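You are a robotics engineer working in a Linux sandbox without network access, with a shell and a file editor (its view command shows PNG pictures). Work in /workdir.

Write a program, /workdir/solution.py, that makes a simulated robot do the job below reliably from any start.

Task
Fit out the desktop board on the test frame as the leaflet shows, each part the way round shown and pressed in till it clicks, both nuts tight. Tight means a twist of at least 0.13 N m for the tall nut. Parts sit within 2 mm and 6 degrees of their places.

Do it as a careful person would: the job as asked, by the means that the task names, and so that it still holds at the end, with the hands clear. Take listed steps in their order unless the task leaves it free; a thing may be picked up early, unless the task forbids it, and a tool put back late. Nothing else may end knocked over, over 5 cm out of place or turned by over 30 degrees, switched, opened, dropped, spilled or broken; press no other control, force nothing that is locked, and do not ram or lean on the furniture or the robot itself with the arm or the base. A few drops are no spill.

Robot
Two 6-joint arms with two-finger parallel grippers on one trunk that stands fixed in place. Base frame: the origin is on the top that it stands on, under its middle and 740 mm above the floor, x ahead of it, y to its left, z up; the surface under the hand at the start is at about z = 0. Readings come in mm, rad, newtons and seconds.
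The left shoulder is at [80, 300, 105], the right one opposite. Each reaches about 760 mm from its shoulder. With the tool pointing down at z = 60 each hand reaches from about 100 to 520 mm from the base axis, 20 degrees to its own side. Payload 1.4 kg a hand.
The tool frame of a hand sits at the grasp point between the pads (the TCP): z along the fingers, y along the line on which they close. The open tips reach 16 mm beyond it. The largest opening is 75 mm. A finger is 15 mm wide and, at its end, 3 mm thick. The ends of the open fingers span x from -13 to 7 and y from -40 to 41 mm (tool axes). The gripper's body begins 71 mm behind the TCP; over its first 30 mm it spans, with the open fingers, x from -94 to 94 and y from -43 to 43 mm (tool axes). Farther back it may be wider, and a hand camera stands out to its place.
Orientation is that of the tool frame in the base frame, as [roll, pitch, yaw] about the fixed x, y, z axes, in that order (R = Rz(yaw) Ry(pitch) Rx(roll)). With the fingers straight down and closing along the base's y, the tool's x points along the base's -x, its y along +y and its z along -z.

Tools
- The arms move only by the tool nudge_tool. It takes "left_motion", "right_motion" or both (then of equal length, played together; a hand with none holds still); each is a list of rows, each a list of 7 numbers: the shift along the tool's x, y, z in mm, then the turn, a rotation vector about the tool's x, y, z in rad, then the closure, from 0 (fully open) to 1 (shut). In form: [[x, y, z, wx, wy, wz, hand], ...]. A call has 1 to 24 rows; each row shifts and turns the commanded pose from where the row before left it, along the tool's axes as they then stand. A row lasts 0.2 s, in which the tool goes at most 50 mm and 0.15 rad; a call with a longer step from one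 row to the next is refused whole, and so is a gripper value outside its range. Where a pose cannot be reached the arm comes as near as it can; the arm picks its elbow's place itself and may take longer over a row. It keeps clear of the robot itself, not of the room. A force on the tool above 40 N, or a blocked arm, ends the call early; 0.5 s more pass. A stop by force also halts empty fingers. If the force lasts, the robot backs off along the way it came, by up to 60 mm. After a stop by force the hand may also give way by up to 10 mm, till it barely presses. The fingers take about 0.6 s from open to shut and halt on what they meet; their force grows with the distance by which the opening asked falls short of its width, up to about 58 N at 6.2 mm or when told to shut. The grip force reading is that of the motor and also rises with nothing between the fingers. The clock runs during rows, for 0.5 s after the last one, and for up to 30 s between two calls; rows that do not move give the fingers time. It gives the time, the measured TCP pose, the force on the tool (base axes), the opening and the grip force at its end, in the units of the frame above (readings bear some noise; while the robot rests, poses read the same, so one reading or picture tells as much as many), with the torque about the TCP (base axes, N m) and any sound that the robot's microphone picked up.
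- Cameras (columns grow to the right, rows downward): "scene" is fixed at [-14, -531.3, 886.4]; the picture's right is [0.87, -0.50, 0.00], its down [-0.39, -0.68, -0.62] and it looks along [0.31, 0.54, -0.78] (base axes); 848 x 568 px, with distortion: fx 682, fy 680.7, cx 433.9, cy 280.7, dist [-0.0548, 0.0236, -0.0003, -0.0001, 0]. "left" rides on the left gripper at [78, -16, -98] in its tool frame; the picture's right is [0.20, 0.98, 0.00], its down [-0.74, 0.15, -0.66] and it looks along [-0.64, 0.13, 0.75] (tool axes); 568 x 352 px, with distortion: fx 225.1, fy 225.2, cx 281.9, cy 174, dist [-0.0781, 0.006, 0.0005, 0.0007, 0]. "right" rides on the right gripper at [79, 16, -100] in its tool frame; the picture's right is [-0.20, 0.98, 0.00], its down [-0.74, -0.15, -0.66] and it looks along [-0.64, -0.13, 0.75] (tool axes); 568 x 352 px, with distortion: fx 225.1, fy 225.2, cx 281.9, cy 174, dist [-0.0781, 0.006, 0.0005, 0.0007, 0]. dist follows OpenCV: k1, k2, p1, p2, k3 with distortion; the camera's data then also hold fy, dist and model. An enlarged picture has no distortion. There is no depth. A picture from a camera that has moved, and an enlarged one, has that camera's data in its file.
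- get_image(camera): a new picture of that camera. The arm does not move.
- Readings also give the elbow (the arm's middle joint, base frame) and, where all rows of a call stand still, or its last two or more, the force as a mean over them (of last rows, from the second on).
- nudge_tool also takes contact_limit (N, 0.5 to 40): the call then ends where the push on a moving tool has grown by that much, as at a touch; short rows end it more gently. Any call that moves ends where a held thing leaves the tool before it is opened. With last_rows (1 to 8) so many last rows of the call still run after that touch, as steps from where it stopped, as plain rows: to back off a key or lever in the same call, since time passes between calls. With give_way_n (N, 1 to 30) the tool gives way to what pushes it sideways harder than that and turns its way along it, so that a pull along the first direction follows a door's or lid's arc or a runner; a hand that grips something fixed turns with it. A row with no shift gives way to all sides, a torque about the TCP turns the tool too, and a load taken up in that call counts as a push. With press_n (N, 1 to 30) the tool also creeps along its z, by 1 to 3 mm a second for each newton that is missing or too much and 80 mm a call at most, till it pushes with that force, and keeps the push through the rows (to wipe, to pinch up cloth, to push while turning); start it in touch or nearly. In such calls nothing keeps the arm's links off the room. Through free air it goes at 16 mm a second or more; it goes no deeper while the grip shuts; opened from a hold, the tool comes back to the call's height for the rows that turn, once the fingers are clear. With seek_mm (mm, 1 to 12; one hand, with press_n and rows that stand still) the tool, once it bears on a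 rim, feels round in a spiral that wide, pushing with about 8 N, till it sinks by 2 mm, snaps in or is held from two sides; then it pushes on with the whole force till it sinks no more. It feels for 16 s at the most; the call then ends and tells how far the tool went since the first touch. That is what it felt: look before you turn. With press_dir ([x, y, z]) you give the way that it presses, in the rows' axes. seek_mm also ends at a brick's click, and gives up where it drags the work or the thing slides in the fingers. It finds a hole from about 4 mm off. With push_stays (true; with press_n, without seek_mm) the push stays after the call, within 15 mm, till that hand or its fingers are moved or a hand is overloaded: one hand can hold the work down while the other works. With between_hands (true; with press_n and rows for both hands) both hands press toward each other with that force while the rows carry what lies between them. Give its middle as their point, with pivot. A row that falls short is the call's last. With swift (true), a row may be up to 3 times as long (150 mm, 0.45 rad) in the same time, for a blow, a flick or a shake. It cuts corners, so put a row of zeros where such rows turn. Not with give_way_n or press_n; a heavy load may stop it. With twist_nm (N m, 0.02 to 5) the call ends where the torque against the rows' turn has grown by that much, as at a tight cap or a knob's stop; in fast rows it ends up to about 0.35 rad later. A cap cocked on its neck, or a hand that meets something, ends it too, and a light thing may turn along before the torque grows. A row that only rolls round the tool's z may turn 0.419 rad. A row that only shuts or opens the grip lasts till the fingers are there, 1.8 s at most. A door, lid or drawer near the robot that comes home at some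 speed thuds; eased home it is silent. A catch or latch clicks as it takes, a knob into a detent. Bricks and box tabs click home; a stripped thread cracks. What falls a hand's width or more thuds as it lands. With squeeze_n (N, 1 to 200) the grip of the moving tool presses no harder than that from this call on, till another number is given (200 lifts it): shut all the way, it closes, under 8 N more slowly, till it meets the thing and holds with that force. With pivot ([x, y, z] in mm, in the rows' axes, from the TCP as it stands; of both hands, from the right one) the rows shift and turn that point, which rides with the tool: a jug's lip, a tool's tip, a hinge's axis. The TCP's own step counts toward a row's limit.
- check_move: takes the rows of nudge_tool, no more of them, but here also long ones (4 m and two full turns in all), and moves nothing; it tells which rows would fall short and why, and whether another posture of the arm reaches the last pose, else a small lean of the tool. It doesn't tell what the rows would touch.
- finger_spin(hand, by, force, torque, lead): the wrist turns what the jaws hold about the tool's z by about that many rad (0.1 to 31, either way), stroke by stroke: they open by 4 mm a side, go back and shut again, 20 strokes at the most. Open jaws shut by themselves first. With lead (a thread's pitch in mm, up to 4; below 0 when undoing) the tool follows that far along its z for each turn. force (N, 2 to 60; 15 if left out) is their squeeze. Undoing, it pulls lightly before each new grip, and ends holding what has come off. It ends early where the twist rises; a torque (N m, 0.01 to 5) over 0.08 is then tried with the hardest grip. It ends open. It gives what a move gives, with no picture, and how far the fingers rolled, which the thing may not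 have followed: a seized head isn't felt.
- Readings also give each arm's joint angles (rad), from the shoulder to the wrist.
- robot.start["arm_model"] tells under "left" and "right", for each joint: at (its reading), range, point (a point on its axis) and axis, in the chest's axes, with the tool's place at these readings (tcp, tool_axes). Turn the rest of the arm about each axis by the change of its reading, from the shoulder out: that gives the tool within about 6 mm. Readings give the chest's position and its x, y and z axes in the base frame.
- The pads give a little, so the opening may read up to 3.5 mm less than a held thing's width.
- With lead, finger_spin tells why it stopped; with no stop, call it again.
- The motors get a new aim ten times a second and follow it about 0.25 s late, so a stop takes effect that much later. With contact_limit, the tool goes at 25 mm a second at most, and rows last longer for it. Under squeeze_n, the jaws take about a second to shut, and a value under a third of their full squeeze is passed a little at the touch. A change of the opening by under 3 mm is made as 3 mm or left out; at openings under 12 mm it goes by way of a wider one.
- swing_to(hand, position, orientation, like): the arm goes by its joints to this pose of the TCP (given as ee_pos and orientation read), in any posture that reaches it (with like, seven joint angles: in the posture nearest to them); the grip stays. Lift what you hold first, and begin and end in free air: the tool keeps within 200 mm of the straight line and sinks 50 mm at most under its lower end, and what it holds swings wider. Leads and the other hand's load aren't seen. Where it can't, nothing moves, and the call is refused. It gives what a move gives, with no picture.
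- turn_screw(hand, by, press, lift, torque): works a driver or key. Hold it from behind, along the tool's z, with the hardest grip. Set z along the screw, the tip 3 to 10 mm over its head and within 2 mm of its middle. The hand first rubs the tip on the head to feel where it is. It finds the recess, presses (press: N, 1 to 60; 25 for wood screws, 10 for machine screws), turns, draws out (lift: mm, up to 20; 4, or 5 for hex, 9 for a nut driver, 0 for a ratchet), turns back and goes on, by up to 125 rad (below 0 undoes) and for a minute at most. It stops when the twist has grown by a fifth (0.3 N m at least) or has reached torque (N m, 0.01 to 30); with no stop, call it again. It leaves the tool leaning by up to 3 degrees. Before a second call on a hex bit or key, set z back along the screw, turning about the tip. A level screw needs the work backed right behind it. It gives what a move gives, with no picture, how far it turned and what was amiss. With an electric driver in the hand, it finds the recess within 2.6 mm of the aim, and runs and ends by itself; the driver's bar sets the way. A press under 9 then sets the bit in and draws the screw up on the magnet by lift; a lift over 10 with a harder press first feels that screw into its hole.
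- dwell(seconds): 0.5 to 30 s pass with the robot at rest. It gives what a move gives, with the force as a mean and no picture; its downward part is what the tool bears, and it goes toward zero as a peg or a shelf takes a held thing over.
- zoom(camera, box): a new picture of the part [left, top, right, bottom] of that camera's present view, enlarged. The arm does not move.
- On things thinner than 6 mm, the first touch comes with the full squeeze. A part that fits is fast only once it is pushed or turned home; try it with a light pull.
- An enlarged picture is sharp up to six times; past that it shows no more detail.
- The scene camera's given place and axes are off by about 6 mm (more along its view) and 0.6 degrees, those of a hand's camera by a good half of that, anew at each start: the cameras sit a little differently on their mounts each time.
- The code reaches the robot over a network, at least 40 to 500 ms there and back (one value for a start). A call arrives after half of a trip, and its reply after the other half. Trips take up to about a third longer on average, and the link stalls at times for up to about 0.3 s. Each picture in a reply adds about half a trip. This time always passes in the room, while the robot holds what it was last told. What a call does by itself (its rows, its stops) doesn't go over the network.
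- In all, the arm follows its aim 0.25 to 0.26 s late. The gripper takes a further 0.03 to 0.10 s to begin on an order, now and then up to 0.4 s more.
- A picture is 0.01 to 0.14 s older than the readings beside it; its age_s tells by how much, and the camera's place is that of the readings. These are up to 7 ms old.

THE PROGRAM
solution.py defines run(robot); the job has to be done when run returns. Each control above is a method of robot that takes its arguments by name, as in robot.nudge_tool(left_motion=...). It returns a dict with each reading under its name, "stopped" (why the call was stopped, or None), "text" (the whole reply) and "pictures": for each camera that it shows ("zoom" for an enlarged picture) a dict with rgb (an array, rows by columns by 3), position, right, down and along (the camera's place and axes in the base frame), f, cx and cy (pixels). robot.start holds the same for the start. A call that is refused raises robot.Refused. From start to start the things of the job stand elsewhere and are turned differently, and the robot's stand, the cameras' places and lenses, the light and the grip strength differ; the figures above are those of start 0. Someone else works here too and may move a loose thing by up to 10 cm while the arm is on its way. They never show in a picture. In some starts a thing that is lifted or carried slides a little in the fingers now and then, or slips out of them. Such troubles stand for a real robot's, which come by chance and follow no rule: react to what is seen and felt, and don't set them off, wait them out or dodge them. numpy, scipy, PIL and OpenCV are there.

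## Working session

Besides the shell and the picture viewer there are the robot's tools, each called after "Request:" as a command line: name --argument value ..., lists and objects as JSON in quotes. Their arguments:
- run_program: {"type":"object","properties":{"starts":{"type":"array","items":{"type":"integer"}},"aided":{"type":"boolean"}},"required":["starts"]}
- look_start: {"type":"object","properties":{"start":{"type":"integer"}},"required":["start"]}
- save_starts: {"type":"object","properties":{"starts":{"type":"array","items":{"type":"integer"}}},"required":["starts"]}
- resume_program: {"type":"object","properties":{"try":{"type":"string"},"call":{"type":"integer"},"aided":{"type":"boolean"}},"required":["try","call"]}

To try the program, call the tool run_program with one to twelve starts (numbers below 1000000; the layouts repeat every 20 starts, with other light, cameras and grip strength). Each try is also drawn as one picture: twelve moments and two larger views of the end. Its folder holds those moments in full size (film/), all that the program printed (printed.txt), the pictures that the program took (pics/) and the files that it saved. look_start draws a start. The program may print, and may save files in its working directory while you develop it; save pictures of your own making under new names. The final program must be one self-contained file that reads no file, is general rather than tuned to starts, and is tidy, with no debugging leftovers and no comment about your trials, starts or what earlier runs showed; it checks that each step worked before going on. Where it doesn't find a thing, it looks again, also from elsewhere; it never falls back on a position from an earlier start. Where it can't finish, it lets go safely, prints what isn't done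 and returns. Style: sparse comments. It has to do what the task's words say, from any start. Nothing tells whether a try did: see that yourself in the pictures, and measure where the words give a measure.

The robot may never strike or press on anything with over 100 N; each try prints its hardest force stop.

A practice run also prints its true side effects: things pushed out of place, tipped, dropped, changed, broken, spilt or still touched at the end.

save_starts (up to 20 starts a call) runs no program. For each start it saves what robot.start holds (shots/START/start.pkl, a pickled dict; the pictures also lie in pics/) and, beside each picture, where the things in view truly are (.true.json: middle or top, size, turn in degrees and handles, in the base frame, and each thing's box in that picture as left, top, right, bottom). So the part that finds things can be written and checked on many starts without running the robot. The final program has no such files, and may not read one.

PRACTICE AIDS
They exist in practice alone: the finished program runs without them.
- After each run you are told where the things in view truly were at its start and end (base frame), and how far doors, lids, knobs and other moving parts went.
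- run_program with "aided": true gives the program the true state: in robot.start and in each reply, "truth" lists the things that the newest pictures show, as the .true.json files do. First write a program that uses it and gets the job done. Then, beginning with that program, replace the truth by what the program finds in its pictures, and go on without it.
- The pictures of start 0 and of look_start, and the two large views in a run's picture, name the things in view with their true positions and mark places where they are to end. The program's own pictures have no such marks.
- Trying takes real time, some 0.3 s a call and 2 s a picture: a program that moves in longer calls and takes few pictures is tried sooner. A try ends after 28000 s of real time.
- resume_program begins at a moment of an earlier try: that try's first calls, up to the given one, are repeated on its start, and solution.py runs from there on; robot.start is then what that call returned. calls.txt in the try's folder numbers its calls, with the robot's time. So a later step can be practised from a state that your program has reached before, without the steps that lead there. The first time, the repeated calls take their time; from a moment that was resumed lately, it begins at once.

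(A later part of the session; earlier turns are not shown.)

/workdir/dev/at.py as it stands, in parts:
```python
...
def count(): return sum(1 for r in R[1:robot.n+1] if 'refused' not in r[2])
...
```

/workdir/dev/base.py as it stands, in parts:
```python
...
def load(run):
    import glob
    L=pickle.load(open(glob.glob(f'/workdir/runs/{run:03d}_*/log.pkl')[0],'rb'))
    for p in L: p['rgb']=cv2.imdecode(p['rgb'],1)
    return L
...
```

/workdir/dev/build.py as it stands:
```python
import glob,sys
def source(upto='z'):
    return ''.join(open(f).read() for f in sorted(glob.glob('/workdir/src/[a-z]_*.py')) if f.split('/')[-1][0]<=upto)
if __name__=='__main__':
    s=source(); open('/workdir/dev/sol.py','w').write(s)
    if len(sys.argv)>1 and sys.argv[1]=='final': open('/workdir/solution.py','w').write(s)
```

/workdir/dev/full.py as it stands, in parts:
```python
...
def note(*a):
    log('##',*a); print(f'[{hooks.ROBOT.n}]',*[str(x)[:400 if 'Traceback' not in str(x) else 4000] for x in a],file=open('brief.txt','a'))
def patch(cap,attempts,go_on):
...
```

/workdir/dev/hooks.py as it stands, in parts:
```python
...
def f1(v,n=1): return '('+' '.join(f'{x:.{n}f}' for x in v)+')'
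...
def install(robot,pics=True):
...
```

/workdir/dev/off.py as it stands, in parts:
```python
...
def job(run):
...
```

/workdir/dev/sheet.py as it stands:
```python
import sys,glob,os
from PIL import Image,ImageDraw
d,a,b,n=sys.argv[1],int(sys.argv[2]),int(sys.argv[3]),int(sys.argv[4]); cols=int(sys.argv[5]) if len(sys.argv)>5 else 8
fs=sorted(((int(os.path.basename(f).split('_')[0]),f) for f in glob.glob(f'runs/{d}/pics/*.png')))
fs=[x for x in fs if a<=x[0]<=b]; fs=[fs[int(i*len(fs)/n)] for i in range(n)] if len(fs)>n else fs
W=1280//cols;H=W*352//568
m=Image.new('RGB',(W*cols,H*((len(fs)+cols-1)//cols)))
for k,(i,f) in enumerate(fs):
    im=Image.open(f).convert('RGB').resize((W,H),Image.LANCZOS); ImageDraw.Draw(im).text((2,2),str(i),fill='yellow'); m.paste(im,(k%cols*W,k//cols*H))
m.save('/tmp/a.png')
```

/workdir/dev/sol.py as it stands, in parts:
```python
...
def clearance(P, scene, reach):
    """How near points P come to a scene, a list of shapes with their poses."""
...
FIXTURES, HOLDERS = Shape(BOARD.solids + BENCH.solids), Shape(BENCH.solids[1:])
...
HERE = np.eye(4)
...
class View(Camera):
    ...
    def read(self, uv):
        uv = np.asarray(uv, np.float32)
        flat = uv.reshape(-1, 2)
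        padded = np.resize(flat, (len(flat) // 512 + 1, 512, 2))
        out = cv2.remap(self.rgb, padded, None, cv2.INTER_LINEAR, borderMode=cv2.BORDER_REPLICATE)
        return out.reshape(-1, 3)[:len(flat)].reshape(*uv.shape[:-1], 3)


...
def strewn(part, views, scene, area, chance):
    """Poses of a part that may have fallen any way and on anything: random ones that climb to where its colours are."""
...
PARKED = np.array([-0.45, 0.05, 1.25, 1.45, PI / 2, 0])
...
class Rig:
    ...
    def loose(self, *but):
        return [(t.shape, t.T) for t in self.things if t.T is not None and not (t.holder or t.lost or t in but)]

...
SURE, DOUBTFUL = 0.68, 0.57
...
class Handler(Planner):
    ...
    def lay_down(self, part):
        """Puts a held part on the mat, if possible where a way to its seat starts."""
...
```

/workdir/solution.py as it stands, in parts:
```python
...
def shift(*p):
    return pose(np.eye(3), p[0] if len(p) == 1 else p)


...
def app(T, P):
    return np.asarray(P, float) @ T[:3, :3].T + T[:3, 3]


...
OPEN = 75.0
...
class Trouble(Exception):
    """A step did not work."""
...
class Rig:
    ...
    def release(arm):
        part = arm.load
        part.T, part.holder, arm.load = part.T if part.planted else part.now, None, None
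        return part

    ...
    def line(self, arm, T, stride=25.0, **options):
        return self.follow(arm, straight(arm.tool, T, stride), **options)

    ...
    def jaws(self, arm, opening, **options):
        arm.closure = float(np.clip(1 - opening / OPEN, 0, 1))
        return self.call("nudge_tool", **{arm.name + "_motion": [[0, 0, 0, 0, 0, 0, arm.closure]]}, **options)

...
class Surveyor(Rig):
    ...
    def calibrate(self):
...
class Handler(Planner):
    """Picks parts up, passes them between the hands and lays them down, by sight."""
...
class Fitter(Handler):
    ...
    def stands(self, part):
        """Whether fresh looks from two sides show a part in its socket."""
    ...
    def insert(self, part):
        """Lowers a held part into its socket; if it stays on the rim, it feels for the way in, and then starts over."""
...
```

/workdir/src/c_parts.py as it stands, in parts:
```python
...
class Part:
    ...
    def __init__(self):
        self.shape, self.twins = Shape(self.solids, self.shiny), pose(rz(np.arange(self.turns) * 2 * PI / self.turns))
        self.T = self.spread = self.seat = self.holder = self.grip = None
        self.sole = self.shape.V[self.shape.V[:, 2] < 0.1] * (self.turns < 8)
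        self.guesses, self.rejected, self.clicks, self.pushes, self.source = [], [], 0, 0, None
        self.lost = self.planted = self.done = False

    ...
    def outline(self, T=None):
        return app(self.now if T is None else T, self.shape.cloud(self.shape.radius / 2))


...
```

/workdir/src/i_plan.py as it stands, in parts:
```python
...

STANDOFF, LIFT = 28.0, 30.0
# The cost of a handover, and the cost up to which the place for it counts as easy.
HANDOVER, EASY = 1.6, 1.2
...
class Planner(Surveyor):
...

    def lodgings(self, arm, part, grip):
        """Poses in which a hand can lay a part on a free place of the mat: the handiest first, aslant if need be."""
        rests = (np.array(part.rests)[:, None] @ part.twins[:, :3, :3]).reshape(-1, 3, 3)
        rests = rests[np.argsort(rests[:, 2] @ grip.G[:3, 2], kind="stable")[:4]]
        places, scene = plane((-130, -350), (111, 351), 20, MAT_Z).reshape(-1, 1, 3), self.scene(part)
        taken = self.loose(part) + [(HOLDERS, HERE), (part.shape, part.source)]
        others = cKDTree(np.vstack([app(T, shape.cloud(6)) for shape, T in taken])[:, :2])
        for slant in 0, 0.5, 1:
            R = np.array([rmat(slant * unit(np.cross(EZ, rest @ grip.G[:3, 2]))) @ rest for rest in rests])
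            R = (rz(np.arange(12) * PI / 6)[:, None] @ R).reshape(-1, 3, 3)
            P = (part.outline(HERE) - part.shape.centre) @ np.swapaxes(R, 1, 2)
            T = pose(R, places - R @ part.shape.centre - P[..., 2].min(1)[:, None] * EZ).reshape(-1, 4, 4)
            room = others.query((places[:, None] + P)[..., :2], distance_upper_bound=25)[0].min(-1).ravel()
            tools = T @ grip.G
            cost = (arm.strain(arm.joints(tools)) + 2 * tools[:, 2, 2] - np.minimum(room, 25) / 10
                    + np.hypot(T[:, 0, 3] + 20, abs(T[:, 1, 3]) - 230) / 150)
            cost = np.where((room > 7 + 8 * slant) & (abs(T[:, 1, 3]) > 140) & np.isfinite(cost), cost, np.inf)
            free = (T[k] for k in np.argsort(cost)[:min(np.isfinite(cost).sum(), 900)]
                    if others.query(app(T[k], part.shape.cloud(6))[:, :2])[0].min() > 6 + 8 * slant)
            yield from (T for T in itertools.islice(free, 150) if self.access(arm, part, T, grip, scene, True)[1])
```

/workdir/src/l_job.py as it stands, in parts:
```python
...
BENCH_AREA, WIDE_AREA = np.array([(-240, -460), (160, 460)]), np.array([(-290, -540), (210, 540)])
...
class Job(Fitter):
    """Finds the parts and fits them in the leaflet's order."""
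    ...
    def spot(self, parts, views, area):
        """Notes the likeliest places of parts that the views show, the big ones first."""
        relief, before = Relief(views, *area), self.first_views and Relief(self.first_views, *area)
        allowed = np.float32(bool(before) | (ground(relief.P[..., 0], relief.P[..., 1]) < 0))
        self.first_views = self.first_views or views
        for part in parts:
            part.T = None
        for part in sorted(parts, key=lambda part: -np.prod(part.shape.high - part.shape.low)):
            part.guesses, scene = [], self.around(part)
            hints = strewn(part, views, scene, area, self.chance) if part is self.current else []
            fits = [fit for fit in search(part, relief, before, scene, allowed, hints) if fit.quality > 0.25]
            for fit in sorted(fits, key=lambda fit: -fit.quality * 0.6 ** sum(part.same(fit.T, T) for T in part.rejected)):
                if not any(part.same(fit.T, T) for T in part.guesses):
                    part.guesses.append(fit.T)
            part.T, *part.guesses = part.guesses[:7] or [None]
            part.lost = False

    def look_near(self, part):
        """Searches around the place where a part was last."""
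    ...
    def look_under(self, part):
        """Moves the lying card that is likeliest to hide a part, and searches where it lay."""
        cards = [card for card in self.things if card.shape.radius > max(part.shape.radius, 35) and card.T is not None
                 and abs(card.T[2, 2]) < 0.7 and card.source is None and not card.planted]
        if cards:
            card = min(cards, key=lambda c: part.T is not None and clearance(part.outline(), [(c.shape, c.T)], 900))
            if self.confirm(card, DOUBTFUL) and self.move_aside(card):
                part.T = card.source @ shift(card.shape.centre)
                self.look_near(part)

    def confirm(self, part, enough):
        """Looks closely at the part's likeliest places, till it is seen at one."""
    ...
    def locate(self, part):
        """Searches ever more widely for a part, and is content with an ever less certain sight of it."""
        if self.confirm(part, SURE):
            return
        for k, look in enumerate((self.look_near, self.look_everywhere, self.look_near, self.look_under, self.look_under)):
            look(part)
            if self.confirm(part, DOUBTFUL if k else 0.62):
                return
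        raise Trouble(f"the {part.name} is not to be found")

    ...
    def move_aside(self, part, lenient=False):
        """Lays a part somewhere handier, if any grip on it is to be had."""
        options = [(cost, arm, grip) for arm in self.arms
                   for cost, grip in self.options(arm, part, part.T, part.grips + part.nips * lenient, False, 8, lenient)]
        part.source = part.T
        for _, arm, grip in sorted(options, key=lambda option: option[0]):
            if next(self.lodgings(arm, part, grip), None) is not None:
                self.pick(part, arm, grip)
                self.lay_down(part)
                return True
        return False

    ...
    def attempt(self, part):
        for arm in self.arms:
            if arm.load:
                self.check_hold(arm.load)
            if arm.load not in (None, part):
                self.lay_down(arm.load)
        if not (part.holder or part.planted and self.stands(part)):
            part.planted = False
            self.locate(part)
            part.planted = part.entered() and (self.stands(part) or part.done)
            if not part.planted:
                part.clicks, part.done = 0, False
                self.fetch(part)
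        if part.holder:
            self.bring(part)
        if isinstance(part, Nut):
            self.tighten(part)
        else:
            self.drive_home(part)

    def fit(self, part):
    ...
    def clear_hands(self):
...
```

View /tmp/a.png

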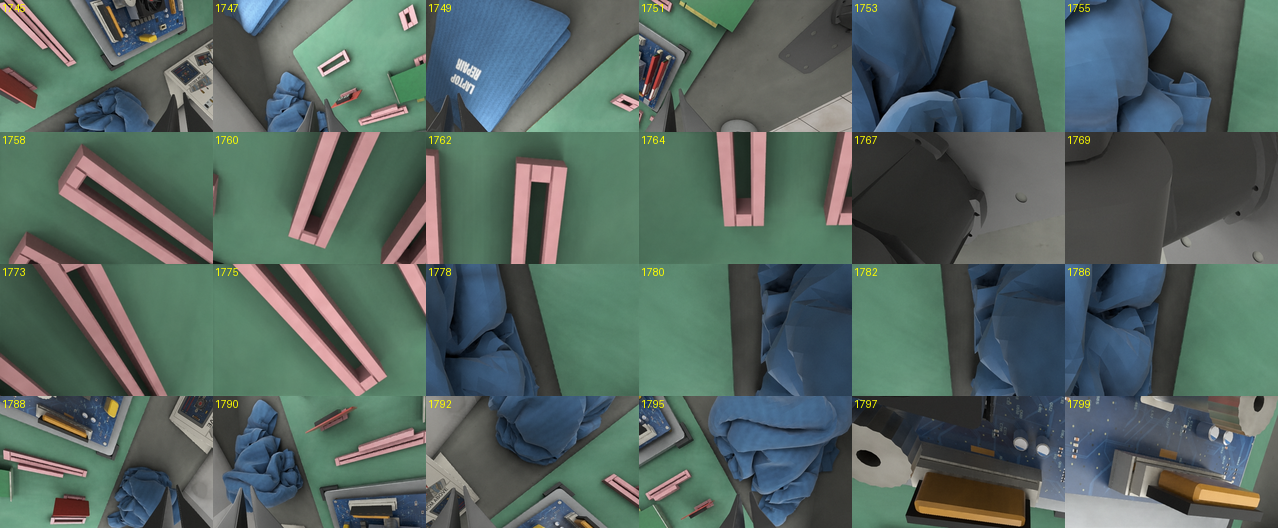

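```bash
cd /workdir; python3 - <<'E'
def sub(f,a,b):
    s=open(f).read(); assert s.count(a)==1,(f,a,s.count(a)); open(f,'w').write(s.replace(a,b))
sub('src/c_parts.py','''        self.T = self.spread = self.seat = self.holder = self.grip = None
''','''        self.T = self.spread = self.seat = self.source = self.holder = self.grip = None
''')
sub('src/c_parts.py','''        self.guesses, self.rejected, self.clicks, self.pushes, self.source = [], [], 0, 0, None
''','''        self.guesses, self.rejected, self.clicks, self.pushes, self.lifts = [], [], 0, 0, 0
''')
sub('src/l_job.py','''                 and abs(card.T[2, 2]) < 0.7 and card.source is None and not card.planted]
        if cards:
            card = min(cards, key=lambda c: part.T is not None and clearance(part.outline(), [(c.shape, c.T)], 900))
            if self.confirm(card, DOUBTFUL) and self.move_aside(card):
''','''                 and abs(card.T[2, 2]) < 0.7 and not card.planted]
        if cards:
            cards.sort(key=lambda card: part.T is not None and clearance(part.outline(), [(card.shape, card.T)], 900))
            card = min(cards, key=lambda card: card.lifts)
            card.lifts += 1
            if self.confirm(card, DOUBTFUL) and (self.move_aside(card) or self.move_aside(card, True)):
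''')
sub('src/l_job.py','''self.look_near, self.look_under, self.look_under)):''','''self.look_near, self.look_under)):''')
sub('src/l_job.py','''            hints = strewn(part, views, scene, area, self.chance) if part is self.current else []
''','''            hints = strewn(part, views, scene, area, self.chance) if part is self.current or part.lost else []
''')
sub('src/l_job.py','''                self.lay_down(arm.load)
        if not (part.holder or part.planted''','''                self.lay_down(arm.load)
        for other in self.things:
            if other.lost and other is not part:
                self.look_near(other)
        if not (part.holder or part.planted''')
sub('src/i_plan.py','''        taken = self.loose(part) + [(HOLDERS, HERE), (part.shape, part.source)]
''','''        taken = [(thing.shape, thing.T) for thing in self.things if thing.T is not None and thing is not part]
        taken += [(HOLDERS, HERE), (part.shape, part.source)]
''')
E
python3 dev/build.py; python3 dev/lint.py; cat dev/drop.py; cat dev/stub.py; cat dev/hooks.py; cat dev/full.py
```

```text
unused: []
long lines: [] lines 2586
"""practice of the recovery: lets chosen parts go over the board, once each"""
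import sys,os; sys.path.insert(0,'/workdir/dev')
from full import *
import hooks
PLANS={0:([0,1,5],[10,9,2]),1:([0,1,5],[6,11,8]),2:([],[0,1,4,7]),3:([0,1,5],[7,10,11]),4:([0,1],[2,5,8,9]),6:([0,1,4],[10,2,11,5])}
def run(robot):
    n=int(os.getcwd().split('start')[1].split('_')[0]); plain,drops=PLANS[n]; rng=np.random.default_rng(n+int(os.getcwd().split('/')[-1][:3]))
    robot=Log(robot); install(robot); patch(1500,3,True); job=Job(robot); hover=Fitter.hover; todo=[job.things[k] for k in drops]
    Job.tighten=lambda self,part:None
    def hover2(self,part):
        if part not in todo: return hover(self,part)
        arm=part.holder; grip=self.fit_for_socket(part); part.grip=grip; self.park(arm.other)
        for _ in range(200):
            T=turned(part.above(0),rmat(rng.normal(0,[.3,.3,.6])),app(part.seat,part.shape.centre)); c=app(T,part.shape.centre)
            T=shift(*(rng.uniform([-50,-60],[50,60])-c[:2]),72-part.outline(T)[:,2].min())@T
            q=arm.joints(T@grip.G)
            if np.isfinite(arm.strain(q)) and self.route(arm,q): break
        self.travel(arm,q); todo.remove(part); self.jaws(arm,min(grip.width+20,OPEN)); self.release(arm); part.lost=True
        note('DROP',part.name,f1(app(part.T,part.shape.centre),0)); raise Trouble('let go')
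    Fitter.hover=hover2
    wrap(Job,'spot',lambda r,dt,self,parts,views,area:self.current and pickle.dump((self.things.index(self.current),[(p.T if not(p.lost or p.holder) else None) for p in self.things],[light(v) for v in views],area),open(f'spot{hooks.ROBOT.n:04d}.pkl','wb')))
    try:
        job.spot(job.things,job.calibrate(),BENCH_AREA)
        for k in plain+drops: job.fit(job.things[k])
        job.clear_hands()
    except Cap: note('CAP')
    except Exception: note(traceback.format_exc()); print('CRASH')
    print('calls',hooks.ROBOT.n)
def light(v):
    w=copy.copy(v); w.rgb=v.rgb.astype(np.float16); w.arm=None; w.stand=v.n; return w
import sys; sys.path.insert(0,'/workdir/dev')
from full import run
from dbg import *
import os,traceback,builtins
LOG=None; ROBOT=None; NPIC=[0]
def log(*a):
    print(f'[{ROBOT.n} {ROBOT.t:.0f}s]',*a,file=LOG,flush=True)
def f1(v,n=1): return '('+' '.join(f'{x:.{n}f}' for x in v)+')'
def crop(v,shape,T,scene,text=None,size=(426,264),which=(0,1)):
    w=copy.copy(v); s=size[0]/v.size[0]
    w.rgb=cv2.resize(v.rgb,size,interpolation=cv2.INTER_AREA); w.f=v.f*s; w.c=(v.c+.5)*s-.5; w.size=np.array(size,float)
    return draw(w,[(shape,T),(FIXTURES,HERE)]+scene+v.hidden_by(),1,which,text)
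def keep(fit,part):
    V=[dict(n=v.n,C=v.C,rough=v.rough,gain=v.arm.gain,stand=v.arm.name if v.stand is v.arm else v.n,side=v.arm.side,own=(v.op,v.own[0][1]),other=(v.op2,v.others[0][1])) for v in fit.views]
    names={id(t.shape):type(t).__name__ for t in RIG.things}
    pickle.dump(dict(n=ROBOT.n,part=type(part).__name__,T=fit.T,views=V,scene=[(names[id(s)],T) for s,T in fit.scene if id(s) in names],held=part.holder and part.holder.name,e=fit.edges,a=fit.anchored),FITS); FITS.flush()
def save_fit(fit,tag):
    os.makedirs('fits',exist_ok=True)
    mont([crop(v,fit.shape,fit.T,fit.scene,f'{tag} e{fit.edges:.2f} a{fit.anchored:.2f}' if k==0 else None) for k,v in enumerate(fit.views)],f'fits/{ROBOT.n:04d}_{tag}.jpg',len(fit.views),1,['']*9)
def install(robot,pics=True):
    global LOG,ROBOT,FITS
    FITS=open('fits.pkl','wb')
    def snap(v,dt,self,arm,*a,**k):
        global RIG
        RIG=self; v.n=ROBOT.n; v.op=arm.opening; v.op2=arm.other.opening
    wrap(Rig,'snap',snap)
    ROBOT=robot; LOG=open('log.txt','w')
    def sight(fit,dt,self,part,arms,*a,**k):
        s=f'  sight e{fit.edges:.2f} a{fit.anchored:.2f} c{fit.colours:.2f}'
        if part.seat is not None and gap(fit.T,part.seat)[0]<40: s+=' seat'+f1(tw(inv(part.seat)@fit.T))
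        if part.holder: s+=' tip'+f1(app(part.grip.G,[-1,0,TIP]))+' z'+f1(part.grip.G[:3,2],2)
        for arm in arms: s+=f' {arm.name[0]}fix'+f1(arm.tool[:3,3]-(inv(arm.fix)@arm.tool)[:3,3])
        log(s,f'{dt:.1f}s')
        keep(fit,part)
        if pics: save_fit(fit,part.name[:4])
    wrap(Handler,'sight',sight)
    def insp(fit,dt,self,part):
        log(f'inspect {part.name} e{fit.edges:.2f} c{fit.colours:.2f} t{fit.trust:.2f} at',f1(fit.T[:3,3]),'z',f1(fit.T[:3,2],2),f'{dt:.1f}s')
        keep(fit,part)
        if pics: save_fit(fit,'i'+part.name[:4])
    wrap(Handler,'inspect',insp)
    def gs(g): return 'tip'+f1(app(g.G,[-1,0,TIP]),0)+' z'+f1(g.G[:3,2],1)+f' w{g.width}'
    wrap(Planner,'plan',lambda pl,dt,self,part,*a:log('plan',part.name,pl and [a.name[0]+' '+gs(g) for a,g in pl],f'{dt:.1f}s'))
    def call(rep,dt,self,control,**k):
        if control in('zoom','get_image'): return
        h='left' if 'left_motion' in k or k.get('hand')=='left' else 'right'; arm=getattr(self,h)
        opts={a:b for a,b in k.items() if 'motion' not in a and a not in('press_dir','pivot')}; rows=k.get(h+'_motion')
        extra={a:b for a,b in rep.items() if not a.startswith(('left','right','chest')) and a not in('t','text','pictures','stopped','truth') and not a.startswith('stop')}
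        grip=rows and not np.any(np.array(rows)[:,:6])
        if opts or rep['stopped'] or extra or grip: log(f'  {h[0]} {control[:6]} {len(rows or [])} {opts} tip',f1(app(arm.tool,[0,0,TIP])),'F',f1(arm.force,0),f'open {arm.opening:.1f}'+(f' G{rep[h+"_gripper_force"]:.0f}' if arm.closure==1 else ''),(rep['stopped'] or '')[:75],extra or '')
    wrap(Rig,'call',call)
def checkpoint(r):
    os.makedirs('cp',exist_ok=True); robot=r.robot; r.robot=None
    V=r.first_views; r.first_views=None
    if not os.path.exists('first.pkl'): pickle.dump(V,open('first.pkl','wb'))
    pickle.dump(r,open(f'cp/{ROBOT.n:04d}.pkl','wb')); r.robot=robot; r.first_views=V; log('CP')
def restore(robot,path):
    r=pickle.load(open(path,'rb')); r.robot=Log(robot); install(r.robot)
    r.first_views=pickle.load(open(os.path.dirname(path)+'/../first.pkl','rb'))
    for a in r.arms: a.take(robot.start)
    for p in r.things: p.shape=Shape(type(p).solids,p.shiny)
    return r
import sys,os; sys.path.insert(0,'/workdir/dev')
from hooks import *
import hooks
class Cap(BaseException): pass
def note(*a):
    log('##',*a); print(f'[{hooks.ROBOT.n}]',*[str(x)[:400 if 'Traceback' not in str(x) else 4000] for x in a],file=open('brief.txt','a'))
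def patch(cap,attempts,go_on):
    sol.print=lambda *a:note(*a); sol.ATTEMPTS=attempts
    fit=Job.fit
    def fit2(self,part):
        checkpoint(self); t=hooks.ROBOT.t; note('>',part.name)
        try: fit(self,part)
        except Trouble as e:
            if not go_on: raise
            note('FAILED',e); self.clear_hands(); return
        o=part.offset(); note(f'ok {part.name} {o[0]:.1f} {o[1]:.1f} {np.degrees(o[2]):.1f} k{part.clicks} {hooks.ROBOT.t-t:.0f}s')
    Job.fit=fit2
    for owner,name in ((Job,'look_near'),(Job,'look_under'),(Job,'look_everywhere'),(Job,'move_aside'),(Handler,'hand_over'),(Handler,'lay_down'),(Fitter,'shove'),(Fitter,'stands'),(Fitter,'poke'),(Job,'withdraw'),(Handler,'grasp'),(Fitter,'hover'),(Handler,'let_go'),(Fitter,'tighten')):
        def mk(f,name):
            def g(self,*a,**k):
                if name=='withdraw' and isinstance(sys.exc_info()[1],ValueError): note(traceback.format_exc())
                if hooks.ROBOT.n>cap and name in('withdraw','grasp'): raise Cap()
                log('--',name,getattr(a[0],'name','') if a else ''); return f(self,*a,**k)
            return g
        setattr(owner,name,mk(getattr(owner,name),name))
    wrap(Job,'spot',lambda r,dt,self,parts,*a:log('spot',*[f'{p.name[:4]}{f1(p.T[:3,3],0) if p.T is not None else None}+{len(p.guesses)}' for p in parts],f'{dt:.0f}s'))
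def end(job):
    print(f'calls {hooks.ROBOT.n} t {hooks.ROBOT.t:.0f} cpu {time.process_time():.0f}', 'undone',[p.name[:4] for p in job.things if not p.done])
def runner(cap=1650,attempts=4,go_on=True):
    def run(robot):
        robot=Log(robot); install(robot); patch(cap,attempts,go_on); jobs=[]
        wrap(Job,'__init__',lambda r,dt,self,*a:jobs.append(self))
        try: sol.run(robot)
        except Cap: note('CAP')
        except Exception:
            note(traceback.format_exc()); print('CRASH')
        end(jobs[0])
    return run
run=runner()
def resume(path,only=None,cap=900,attempts=4,skip=0):
    def run(robot):
        job=restore(robot,path); patch(cap,attempts,True)
        try:
            for p in [p for p in job.things if not p.done][skip:][:only]: job.fit(p)
            job.clear_hands()
        except Cap: note('CAP')
        except Exception:
            note(traceback.format_exc()); print('CRASH')
        end(job)
    return run
```

```bash
cd /workdir; python3 - <<'E'
def sub(f,a,b):
    s=open(f).read(); assert s.count(a)==1,(f,a,s.count(a)); open(f,'w').write(s.replace(a,b))
sub('src/l_job.py','''        for other in self.things:
            if other.lost and other is not part:
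                self.look_near(other)
        if not (part.holder or part.planted and self.stands(part)):
            part.planted = False
''','''        if not (part.holder or part.planted and self.stands(part)):
            part.planted = False
            for other in self.things:
                if other.lost and other is not part:
                    self.look_near(other)
''')
E
python3 dev/build.py; python3 dev/lint.py
cat > dev/drop2.py <<'E'
"""practice of the recovery: the card that is moved off a part falls back on it, once"""
import sys,os; sys.path.insert(0,'/workdir/dev')
from full import *
import hooks
PLANS={19:([9,10],(-12,-40)),39:([9,10],(-25,-20)),7:([7,10],(0,8))}
def run(robot):
    n=int(os.getcwd().split('start')[1].split('_')[0]); ks,by=PLANS[n]
    robot=Log(robot); install(robot); patch(1300,4,True); job=Job(robot); lay=Handler.lay_down; todo=[job.things[10]]
    def lay2(self,part):
        if part not in todo: return lay(self,part)
        arm=part.holder; todo.remove(part)
        self.line(arm,shift(*by,0)@arm.tool,6); self.jaws(arm,OPEN); self.release(arm); part.lost=True
        note('DROP',part.name,f1(app(part.T,part.shape.centre),0)); raise Trouble('let go')
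    Handler.lay_down=lay2
    try:
        job.spot(job.things,job.calibrate(),BENCH_AREA)
        for k in ks: job.fit(job.things[k])
        job.clear_hands()
    except Cap: note('CAP')
    except Exception: note(traceback.format_exc()); print('CRASH')
    print('calls',hooks.ROBOT.n)
E
printf "import sys; sys.path.insert(0,'/workdir/dev')\nfrom drop2 import run\n" > solution.py; python3 -c "
import sys; sys.path.insert(0,'/workdir'); import solution; print(solution.run)"
```

```text
unused: []
long lines: [] lines 2586
<function run at 0x7fa9e8b94d60>
```

Request:
run_program --starts '[19,39,7]' --aided true

```text
start 19: the program ran to its end; ended at 520 s after 270 calls; force stops 0; side effects: none; picture: runs/035_start19/film.png
truly, at the start (base frame, mm): desktop processor middle [260.0, 175.0, 18.0], turned -90.0 degrees; finned cooler middle [455.0, 207.0, 25.0], turned -173.0 degrees; tall nut middle [275.0, 396.0, 7.0], turned -45.0 degrees; tall nut middle [330.0, 386.0, 12.0], turned 67.0 degrees; cooler fan middle [440.0, 315.0, 16.0], turned -90.0 degrees; red memory stick middle [370.0, 250.0, 24.0], turned -90.0 degrees; red memory stick middle [320.0, 250.0, 24.0], turned -90.0 degrees; graphics card middle [278.0, -173.0, 20.0], turned -69.0 degrees; red test card middle [413.0, -250.0, 36.0], turned -90.0 degrees; power module middle [453.0, -301.0, 27.0], turned -118.0 degrees; yellow boot stick middle [285.0, -315.0, 32.0], turned -90.0 degrees; rumpled work t-shirt middle [592.0, -207.0, 44.0], its own corners (two of the hem, then the upper outer ends) [[498.0, -215.0, 3.0], [602.0, -189.0, 2.0], [511.0, -336.0, 12.0], [523.0, -148.0, 1.0]], the middle of its top edge [702.0, -239.0, 5.0], 12% lying open; desktop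 leaflet middle [636.0, 221.0, 133.0], turned -90.0 degrees; folded work t-shirt middle [394.0, -589.0, 29.0], turned -89.0 degrees; folded work t-shirt middle [411.0, -584.0, 9.0], turned -91.0 degrees; test frame middle [355.0, 0.0, 29.0], turned -90.0 degrees
truly, at the end (base frame, mm): desktop processor middle [260.0, 175.0, 18.0], turned -90.0 degrees; finned cooler middle [455.0, 207.0, 25.0], turned -173.0 degrees; tall nut middle [275.0, 396.0, 7.0], turned -45.0 degrees; tall nut middle [328.0, 388.0, 12.0], turned 127.0 degrees; cooler fan middle [440.0, 315.0, 16.0], turned -90.0 degrees; red memory stick middle [370.0, 250.0, 24.0], turned -90.0 degrees; red memory stick middle [320.0, 250.0, 24.0], turned -90.0 degrees; graphics card middle [362.0, 60.0, 66.0], turned -90.0 degrees; red test card middle [413.0, -250.0, 36.0], turned -90.0 degrees; power module middle [453.0, -301.0, 27.0], turned -118.0 degrees; beeper middle [423.0, 25.0, 44.0], turned -90.0 degrees; yellow boot stick middle [285.0, -315.0, 32.0], turned -90.0 degrees; folded work t-shirt middle [394.0, -589.0, 29.0], turned -89.0 degrees; folded work t-shirt middle [411.0, -584.0, 9.0], turned -91.0 degrees; rumpled work t-shirt middle [592.0, -207.0, 44.0], its own corners (two of the hem, then the upper outer ends) [[498.0, -215.0, 3.0], [602.0, -189.0, 2.0], [511.0, -336.0, 12.0], [523.0, -148.0, 1.0]], the middle of its top edge [702.0, -239.0, 5.0], 12% lying open; desktop leaflet middle [636.0, 221.0, 133.0], turned -90.0 degrees
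calls 270

start 39: the program ran to its end; ended at 574 s after 279 calls; force stops 0; side effects: none; picture: runs/035_start39/film.png
truly, at the start (base frame, mm): desktop processor middle [260.0, 175.0, 18.0], turned -90.0 degrees; finned cooler middle [455.0, 207.0, 25.0], turned -173.0 degrees; tall nut middle [275.0, 396.0, 7.0], turned -45.0 degrees; tall nut middle [330.0, 386.0, 12.0], turned 67.0 degrees; cooler fan middle [440.0, 315.0, 16.0], turned -90.0 degrees; red memory stick middle [370.0, 250.0, 24.0], turned -90.0 degrees; red memory stick middle [320.0, 250.0, 24.0], turned -90.0 degrees; graphics card middle [278.0, -173.0, 20.0], turned -69.0 degrees; red test card middle [413.0, -250.0, 36.0], turned -90.0 degrees; power module middle [453.0, -301.0, 27.0], turned -118.0 degrees; yellow boot stick middle [285.0, -315.0, 32.0], turned -90.0 degrees; rumpled work t-shirt middle [592.0, -207.0, 44.0], its own corners (two of the hem, then the upper outer ends) [[498.0, -215.0, 3.0], [602.0, -189.0, 2.0], [511.0, -336.0, 12.0], [523.0, -148.0, 1.0]], the middle of its top edge [702.0, -239.0, 5.0], 12% lying open; desktop leaflet middle [636.0, 221.0, 133.0], turned -90.0 degrees; folded work t-shirt middle [394.0, -589.0, 29.0], turned -89.0 degrees; folded work t-shirt middle [411.0, -584.0, 9.0], turned -91.0 degrees; test frame middle [355.0, 0.0, 29.0], turned -90.0 degrees
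truly, at the end (base frame, mm): desktop processor middle [260.0, 175.0, 18.0], turned -90.0 degrees; finned cooler middle [455.0, 207.0, 25.0], turned -173.0 degrees; tall nut middle [275.0, 396.0, 7.0], turned -45.0 degrees; tall nut middle [328.0, 387.0, 12.0], turned 127.0 degrees; cooler fan middle [440.0, 315.0, 16.0], turned -90.0 degrees; red memory stick middle [370.0, 250.0, 24.0], turned -90.0 degrees; red memory stick middle [320.0, 250.0, 24.0], turned -90.0 degrees; graphics card middle [362.0, 59.0, 66.0], turned -90.0 degrees; red test card middle [413.0, -250.0, 36.0], turned -90.0 degrees; power module middle [453.0, -301.0, 27.0], turned -118.0 degrees; beeper middle [423.0, 25.0, 44.0], turned -89.0 degrees; yellow boot stick middle [285.0, -315.0, 32.0], turned -90.0 degrees; folded work t-shirt middle [394.0, -589.0, 29.0], turned -89.0 degrees; folded work t-shirt middle [411.0, -584.0, 9.0], turned -91.0 degrees; rumpled work t-shirt middle [592.0, -207.0, 44.0], its own corners (two of the hem, then the upper outer ends) [[498.0, -215.0, 3.0], [602.0, -189.0, 2.0], [511.0, -336.0, 12.0], [523.0, -148.0, 1.0]], the middle of its top edge [702.0, -239.0, 5.0], 12% lying open; desktop leaflet middle [636.0, 221.0, 133.0], turned -90.0 degrees
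calls 279

start 7: the program ran to its end; ended at 396 s after 205 calls; force stops 0; side effects: none; picture: runs/035_start7/film.png
truly, at the start (base frame, mm): desktop processor middle [260.0, 125.0, 18.0], turned -90.0 degrees; finned cooler middle [440.0, 150.0, 25.0], turned -90.0 degrees; tall nut middle [224.0, 305.0, 15.0], turned -8.0 degrees; tall nut middle [383.0, 314.0, 15.0], turned 15.0 degrees; cooler fan middle [440.0, 253.0, 16.0], turned 139.0 degrees; red memory stick middle [370.0, 200.0, 24.0], turned -90.0 degrees; red memory stick middle [320.0, 200.0, 24.0], turned -90.0 degrees; graphics card middle [379.0, -398.0, 17.0], turned 71.0 degrees; red test card middle [413.0, -300.0, 36.0], turned -90.0 degrees; power module middle [225.0, -209.0, 14.0], turned 51.0 degrees; beeper middle [403.0, -206.0, 14.0], turned -48.0 degrees; yellow boot stick middle [285.0, -365.0, 32.0], turned -90.0 degrees; rumpled work t-shirt middle [592.0, -257.0, 44.0], its own corners (two of the hem, then the upper outer ends) [[498.0, -265.0, 3.0], [602.0, -239.0, 2.0], [511.0, -386.0, 12.0], [523.0, -198.0, 1.0]], the middle of its top edge [702.0, -289.0, 5.0], 12% lying open; test frame middle [355.0, -50.0, 29.0], turned -90.0 degrees; green work board middle [345.0, -50.0, 11.0], turned -90.0 degrees; desktop leaflet middle [621.0, 86.0, 133.0], turned -91.0 degrees
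truly, at the end (base frame, mm): desktop processor middle [260.0, 125.0, 18.0], turned -90.0 degrees; finned cooler middle [440.0, 150.0, 25.0], turned -90.0 degrees; tall nut middle [225.0, 305.0, 15.0], turned -8.0 degrees; tall nut middle [383.0, 314.0, 15.0], turned 15.0 degrees; cooler fan middle [440.0, 253.0, 16.0], turned 139.0 degrees; red memory stick middle [370.0, 200.0, 24.0], turned -90.0 degrees; red memory stick middle [320.0, 200.0, 24.0], turned -90.0 degrees; graphics card middle [362.0, 9.0, 66.0], turned -90.0 degrees; red test card middle [413.0, -300.0, 36.0], turned -90.0 degrees; power module middle [385.0, -140.0, 51.0], turned -90.0 degrees; beeper middle [403.0, -206.0, 14.0], turned -48.0 degrees; yellow boot stick middle [285.0, -365.0, 32.0], turned -90.0 degrees; folded work t-shirt middle [394.0, -639.0, 29.0], turned -89.0 degrees; folded work t-shirt middle [411.0, -634.0, 9.0], turned -91.0 degrees; rumpled work t-shirt middle [592.0, -257.0, 44.0], its own corners (two of the hem, then the upper outer ends) [[498.0, -265.0, 3.0], [602.0, -239.0, 2.0], [511.0, -386.0, 12.0], [523.0, -198.0, 1.0]], the middle of its top edge [702.0, -289.0, 5.0], 12% lying open; test frame middle [355.0, -50.0, 29.0], turned -90.0 degrees
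calls 205
```

```bash
cd /workdir; cat solution.py | head -5; for s in 19 39 7; do echo == $s; cat runs/035_start$s/brief.txt; grep -E "^\[[0-9]+ [0-9]+s\] (--|spot|inspect)" runs/035_start$s/log.txt | cut -c1-130 | sed -n 1,32p; done
```

```text
import sys; sys.path.insert(0,'/workdir/dev')
from drop2 import run
== 19
[56] > beeper
[84] DROP graphics card (-89 -212 21)
[84] beeper: let go
[192] ok beeper 0.0 -0.3 0.3 k1 309s
[192] > graphics card
[267] ok graphics card 0.2 -0.2 0.1 k1 102s
[56 95s] spot proc(-95 175 -14)+6 cool(100 207 -22)+3 nut(-98 384 -24)+6 nut(-34 367 -19)+6 fan(85 315 -22)+3 memo(18 250 -22)+4 m
[60 131s] inspect beeper e0.43 c0.56 t0.43 at (-111.7 -203.6 -0.6) z (-0.38 -0.39 -0.84) 6.7s
[64 142s] inspect beeper e0.54 c0.59 t0.54 at (-122.0 -207.9 -4.3) z (0.37 0.06 -0.93) 7.2s
[68 153s] inspect beeper e0.79 c0.64 t0.79 at (-126.7 -195.5 -13.7) z (0.49 -0.87 -0.03) 2.9s
[72 159s] inspect graphics card e0.80 c0.58 t0.80 at (-83.0 -139.3 -12.1) z (0.17 -0.94 0.29) 0.7s
[72 159s] -- move_aside graphics card
[72 159s] -- grasp graphics card
[84 178s] -- withdraw 
[87 183s] -- look_near graphics card
[97 204s] spot grap(-104 -174 -9)+4 19s
[97 204s] -- look_near beeper
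[106 241s] spot beep(-82 -128 -16)+6 19s
[110 268s] inspect beeper e0.80 c0.55 t0.80 at (-83.1 -127.9 -14.0) z (0.48 -0.88 -0.02) 1.7s
[110 268s] -- grasp beeper
[119 286s] -- hand_over beeper
[132 305s] -- hand_over beeper
[146 326s] -- hover beeper
[186 402s] -- let_go beeper
[197 417s] inspect graphics card e0.81 c0.43 t0.70 at (-104.5 -172.7 -7.6) z (0.20 -0.98 0.01) 1.0s
[197 417s] -- grasp graphics card
[207 431s] -- hand_over graphics card
[221 452s] -- hover graphics card
[261 504s] -- let_go graphics card
[267 507s] -- withdraw 
== 39
[56] > beeper
[80] DROP graphics card (-99 -194 18)
[80] beeper: let go
[198] ok beeper 0.3 -0.2 0.8 k1 331s
[198] > graphics card
[276] ok graphics card 0.2 -0.3 0.1 k1 132s
[56 97s] spot proc(-95 175 -14)+5 cool(100 207 -22)+3 nut(-99 385 -20)+6 nut(-34 367 -17)+6 fan(85 315 -22)+3 memo(12 250 -21)+6 m
[60 133s] inspect beeper e0.46 c0.77 t0.46 at (-121.1 -217.1 -2.4) z (0.17 0.41 -0.90) 7.2s
[64 144s] inspect beeper e0.74 c0.66 t0.74 at (-127.8 -197.6 -14.8) z (0.51 -0.86 -0.03) 7.1s
[68 155s] inspect graphics card e0.79 c0.65 t0.79 at (-83.4 -139.1 -12.2) z (0.18 -0.94 0.29) 0.8s
[68 155s] -- move_aside graphics card
[68 155s] -- grasp graphics card
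[80 175s] -- withdraw 
[83 180s] -- look_near graphics card
[93 201s] spot grap(-108 -148 -14)+5 17s
[97 225s] inspect beeper e0.76 c0.67 t0.76 at (-129.4 -203.6 -15.3) z (0.65 -0.76 0.08) 1.9s
[101 231s] inspect graphics card e0.91 c0.64 t0.91 at (-107.5 -149.0 -11.9) z (0.03 -0.97 0.23) 0.7s
[101 231s] -- move_aside graphics card
[101 231s] -- grasp graphics card
[114 257s] -- lay_down graphics card
[116 266s] -- let_go graphics card
[123 281s] inspect beeper e0.85 c0.62 t0.85 at (-128.9 -204.4 -13.9) z (0.66 -0.75 -0.00) 1.6s
[123 281s] -- grasp beeper
[133 302s] -- hand_over beeper
[147 326s] -- hover beeper
[192 426s] -- let_go beeper
[203 442s] inspect graphics card e0.26 c0.30 t0.15 at (-144.4 -314.9 54.9) z (0.94 -0.13 -0.33) 3.2s
[203 442s] -- look_near graphics card
[212 462s] spot grap(-161 -356 -9)+3 13s
[216 481s] inspect graphics card e0.85 c0.61 t0.85 at (-161.5 -356.3 -8.9) z (1.00 0.01 -0.00) 0.7s
[216 481s] -- grasp graphics card
[226 496s] -- hand_over graphics card
[239 516s] -- hover graphics card
[270 558s] -- let_go graphics card
[276 561s] -- withdraw 
== 7
[56] > power module
[131] ok power module 0.5 0.1 0.7 k1 163s
[131] > graphics card
[202] ok graphics card 0.1 -0.2 0.1 k1 111s
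[56 107s] spot proc(-95 175 -14)+4 cool(85 200 -22)+2 nut(38 344 -15)+6 nut(-121 376 -10)+6 fan(85 303 -21)+2 memo(16 250 -21)+5 m
[60 143s] inspect power module e0.88 c0.67 t0.88 at (-115.6 -172.4 -14.8) z (-0.74 0.67 -0.01) 0.7s
[60 143s] -- grasp power module
[70 162s] -- hand_over power module
[83 187s] -- hand_over power module
[99 222s] -- hover power module
[125 267s] -- let_go power module
[136 283s] inspect graphics card e0.86 c0.52 t0.86 at (3.0 -374.7 -10.4) z (0.58 0.80 0.16) 1.0s
[136 283s] -- grasp graphics card
[146 301s] -- hand_over graphics card
[159 323s] -- hover graphics card
[196 377s] -- let_go graphics card
[202 381s] -- withdraw 
```

```bash
cd /workdir; sed -n '/^\[101 /,/^\[123 /p' runs/035_start39/log.txt | cut -c1-190; python3 - <<'E'
s=open('dev/drop2.py').read()
s=s.replace("PLANS={19:([9,10],(-12,-40)),39:([9,10],(-25,-20)),7:([7,10],(0,8))}","PLANS={59:([9,10],(-15,-49))}")
s=s.replace("self.line(arm,shift(*by,0)@arm.tool,6); self.jaws(arm,OPEN);","self.line(arm,shift(*by,0)@arm.tool,6); self.line(arm,shift(0,0,-17)@arm.tool,3); self.jaws(arm,OPEN);")
open('dev/drop2.py','w').write(s)
E
grep -n "PLANS=\|self.line" dev/drop2.py; python3 dev/sheet.py 035_start39 104 128 12 4
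```

```text
[101 231s] inspect graphics card e0.91 c0.64 t0.91 at (-107.5 -149.0 -11.9) z (0.03 -0.97 0.23) 0.7s
[101 231s] -- move_aside graphics card
[101 231s] -- grasp graphics card
[104 240s]   l nudge_ 1 {} tip (-18.6 434.1 208.5) F (0 -0 -0) open 75.0  
[107 247s]   sight e0.92 a0.79 c0.59 lfix(-1.5 -0.8 0.3) 0.2s
[109 249s]   sight e0.93 a0.77 c0.59 lfix(-1.8 -0.5 -1.3) 0.2s
[111 254s]   l nudge_ 1 {'squeeze_n': 9} tip (-88.9 -178.0 -9.0) F (-0 1 1) open 59.8 G12  
[112 255s]   l nudge_ 1 {'squeeze_n': 200} tip (-88.7 -177.7 -9.1) F (-1 4 1) open 59.3 G57  
[114 257s]   sight e0.79 a0.00 c0.49 tip(16.6 -5.1 29.9) z(0.26 -0.97 -0.00) lfix(-1.7 -0.5 -1.3) 0.1s
[114 257s] -- lay_down graphics card
[114 257s] plan graphics card ['r tip(-23 -3 30) z(0.9 -0.5 0.0) w60', 'l tip(2 -5 41) z(0.3 0.0 -1.0) w12.1'] 0.8s
[116 266s] -- let_go graphics card
[117 267s]   l nudge_ 1 {} tip (-133.6 -300.0 29.2) F (-1 3 -1) open 75.0  
[123 281s] inspect beeper e0.85 c0.62 t0.85 at (-128.9 -204.4 -13.9) z (0.66 -0.75 -0.00) 1.6s
5:PLANS={59:([9,10],(-15,-49))}
12:        self.line(arm,shift(*by,0)@arm.tool,6); self.line(arm,shift(0,0,-17)@arm.tool,3); self.jaws(arm,OPEN); self.release(arm); part.lost=True
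```

View /tmp/a.png

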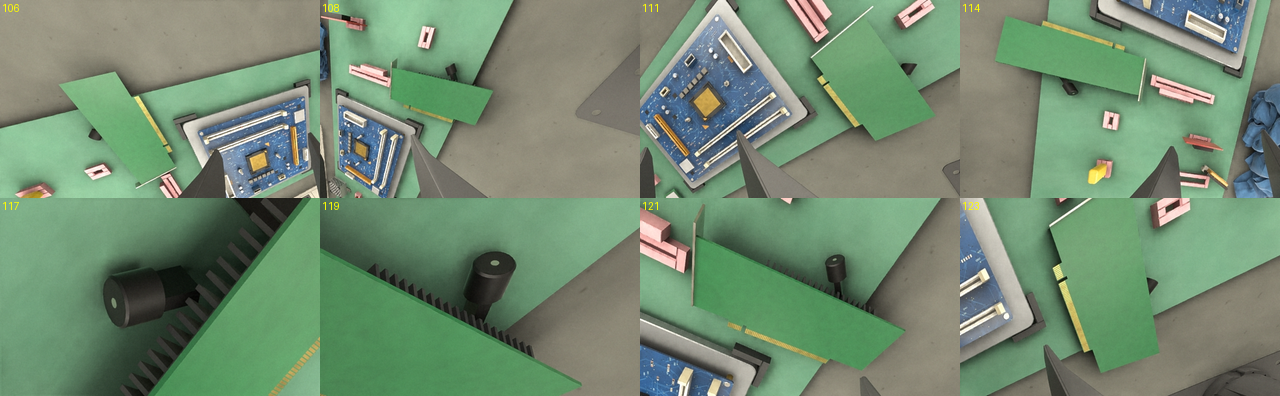

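```bash
cd /workdir; python3 - <<'E'
def sub(f,a,b):
    s=open(f).read(); assert s.count(a)==1,(f,a,s.count(a)); open(f,'w').write(s.replace(a,b))
sub('src/i_plan.py','STANDOFF, LIFT = 28.0, 30.0\n','STANDOFF, LIFT, SLANTS = 28.0, 30.0, (0, 0.5, 1)\n')
sub('src/i_plan.py','def lodgings(self, arm, part, grip):','def lodgings(self, arm, part, grip, slants=SLANTS):')
sub('src/i_plan.py','        for slant in 0, 0.5, 1:\n','        for slant in slants:\n')
sub('src/l_job.py','''        options = [(cost, arm, grip) for arm in self.arms
                   for cost, grip in self.options(arm, part, part.T, part.grips + part.nips * lenient, False, 8, lenient)]
        part.source = part.T
        for _, arm, grip in sorted(options, key=lambda option: option[0]):
            if next(self.lodgings(arm, part, grip), None) is not None:
''','''        grips, part.source = part.grips + part.nips * lenient, part.T
        options = [(cost + 1.5 * slant, slant, arm, grip) for arm in self.arms
                   for cost, grip in self.options(arm, part, part.T, grips, False, 8, lenient) for slant in SLANTS]
        for _, slant, arm, grip in sorted(options, key=lambda option: option[0]):
            if next(self.lodgings(arm, part, grip, [slant]), None) is not None:
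''')
E
python3 dev/build.py; python3 dev/lint.py
cat > /tmp/ma.py <<'E'
import sys,json; sys.path.insert(0,'/workdir/dev')
import off
from det import *
r=off.job('034_start139')
for p,(T,g) in zip(r.things,pickle.load(open('/tmp/T139.pkl','rb'))): p.T=T
for a in r.arms: a.q=PARKED.copy(); a.opening=75
c=r.things[10]; T0=c.T
def pick(part,arm,grip):
    L=next(r.lodgings(arm,part,grip)); print('  ',arm.name,grip.width,round(grip.cost,1),app(L,part.shape.centre).round(),'tilt',L[2,1].round(2))
r.pick=pick; r.lay_down=lambda p:None
for stage in 0,1:
    if stage:
        for p in r.things[:9]: p.T=p.seat.copy(); p.planted=p.done=True
    for d in (0,0,0),(-25,-10,0),(-15,-49,3):
        c.T=shift(*d)@T0; t=time.time(); print(stage,d,r.move_aside(c),f'{time.time()-t:.1f}s')
E
python3 /tmp/ma.py
```

```text
unused: []
long lines: [] lines 2586
   right 60 0.8 [-130. -330.  -13.] tilt 1.0
0 (0, 0, 0) True 0.9s
   right 60 0.8 [-130. -330.  -13.] tilt 1.0
0 (-25, -10, 0) True 0.6s
   right 60 0.6 [-130. -350.  -13.] tilt 1.0
0 (-15, -49, 3) True 0.5s
   right 60 0.8 [-130. -330.  -13.] tilt 1.0
1 (0, 0, 0) True 0.5s
   right 60 0.8 [-130. -330.  -13.] tilt 1.0
1 (-25, -10, 0) True 0.6s
   right 60 0.6 [-130. -350.  -13.] tilt 1.0
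1 (-15, -49, 3) True 0.4s
```

Request:
run_program --starts '[59]' --aided true

```text
start 59: the program ran to its end; ended at 570 s after 292 calls; force stops 0; side effects: none; picture: runs/036_start59/film.png
truly, at the start (base frame, mm): desktop processor middle [260.0, 175.0, 18.0], turned -90.0 degrees; finned cooler middle [455.0, 207.0, 25.0], turned -173.0 degrees; tall nut middle [275.0, 396.0, 7.0], turned -45.0 degrees; tall nut middle [330.0, 386.0, 12.0], turned 67.0 degrees; cooler fan middle [440.0, 315.0, 16.0], turned -90.0 degrees; red memory stick middle [370.0, 250.0, 24.0], turned -90.0 degrees; red memory stick middle [320.0, 250.0, 24.0], turned -90.0 degrees; graphics card middle [278.0, -173.0, 20.0], turned -69.0 degrees; red test card middle [413.0, -250.0, 36.0], turned -90.0 degrees; power module middle [453.0, -301.0, 27.0], turned -118.0 degrees; yellow boot stick middle [285.0, -315.0, 32.0], turned -90.0 degrees; rumpled work t-shirt middle [592.0, -207.0, 44.0], its own corners (two of the hem, then the upper outer ends) [[498.0, -215.0, 3.0], [602.0, -189.0, 2.0], [511.0, -336.0, 12.0], [523.0, -148.0, 1.0]], the middle of its top edge [702.0, -239.0, 5.0], 12% lying open; desktop leaflet middle [636.0, 221.0, 133.0], turned -90.0 degrees; folded work t-shirt middle [394.0, -589.0, 29.0], turned -89.0 degrees; folded work t-shirt middle [411.0, -584.0, 9.0], turned -91.0 degrees; test frame middle [355.0, 0.0, 29.0], turned -90.0 degrees
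truly, at the end (base frame, mm): desktop processor middle [260.0, 175.0, 18.0], turned -90.0 degrees; finned cooler middle [455.0, 207.0, 25.0], turned -173.0 degrees; tall nut middle [275.0, 396.0, 7.0], turned -45.0 degrees; tall nut middle [328.0, 387.0, 12.0], turned 127.0 degrees; cooler fan middle [440.0, 315.0, 16.0], turned -90.0 degrees; red memory stick middle [370.0, 250.0, 24.0], turned -90.0 degrees; red memory stick middle [320.0, 250.0, 24.0], turned -90.0 degrees; graphics card middle [362.0, 60.0, 66.0], turned -90.0 degrees; red test card middle [413.0, -250.0, 36.0], turned -90.0 degrees; power module middle [453.0, -301.0, 27.0], turned -118.0 degrees; beeper middle [423.0, 25.0, 44.0], turned -90.0 degrees; yellow boot stick middle [285.0, -315.0, 32.0], turned -90.0 degrees; folded work t-shirt middle [394.0, -589.0, 29.0], turned -89.0 degrees; folded work t-shirt middle [411.0, -584.0, 9.0], turned -91.0 degrees; rumpled work t-shirt middle [592.0, -207.0, 44.0], its own corners (two of the hem, then the upper outer ends) [[498.0, -215.0, 3.0], [602.0, -189.0, 2.0], [511.0, -336.0, 12.0], [523.0, -148.0, 1.0]], the middle of its top edge [702.0, -239.0, 5.0], 12% lying open; desktop leaflet middle [636.0, 221.0, 133.0], turned -90.0 degrees
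calls 292
```

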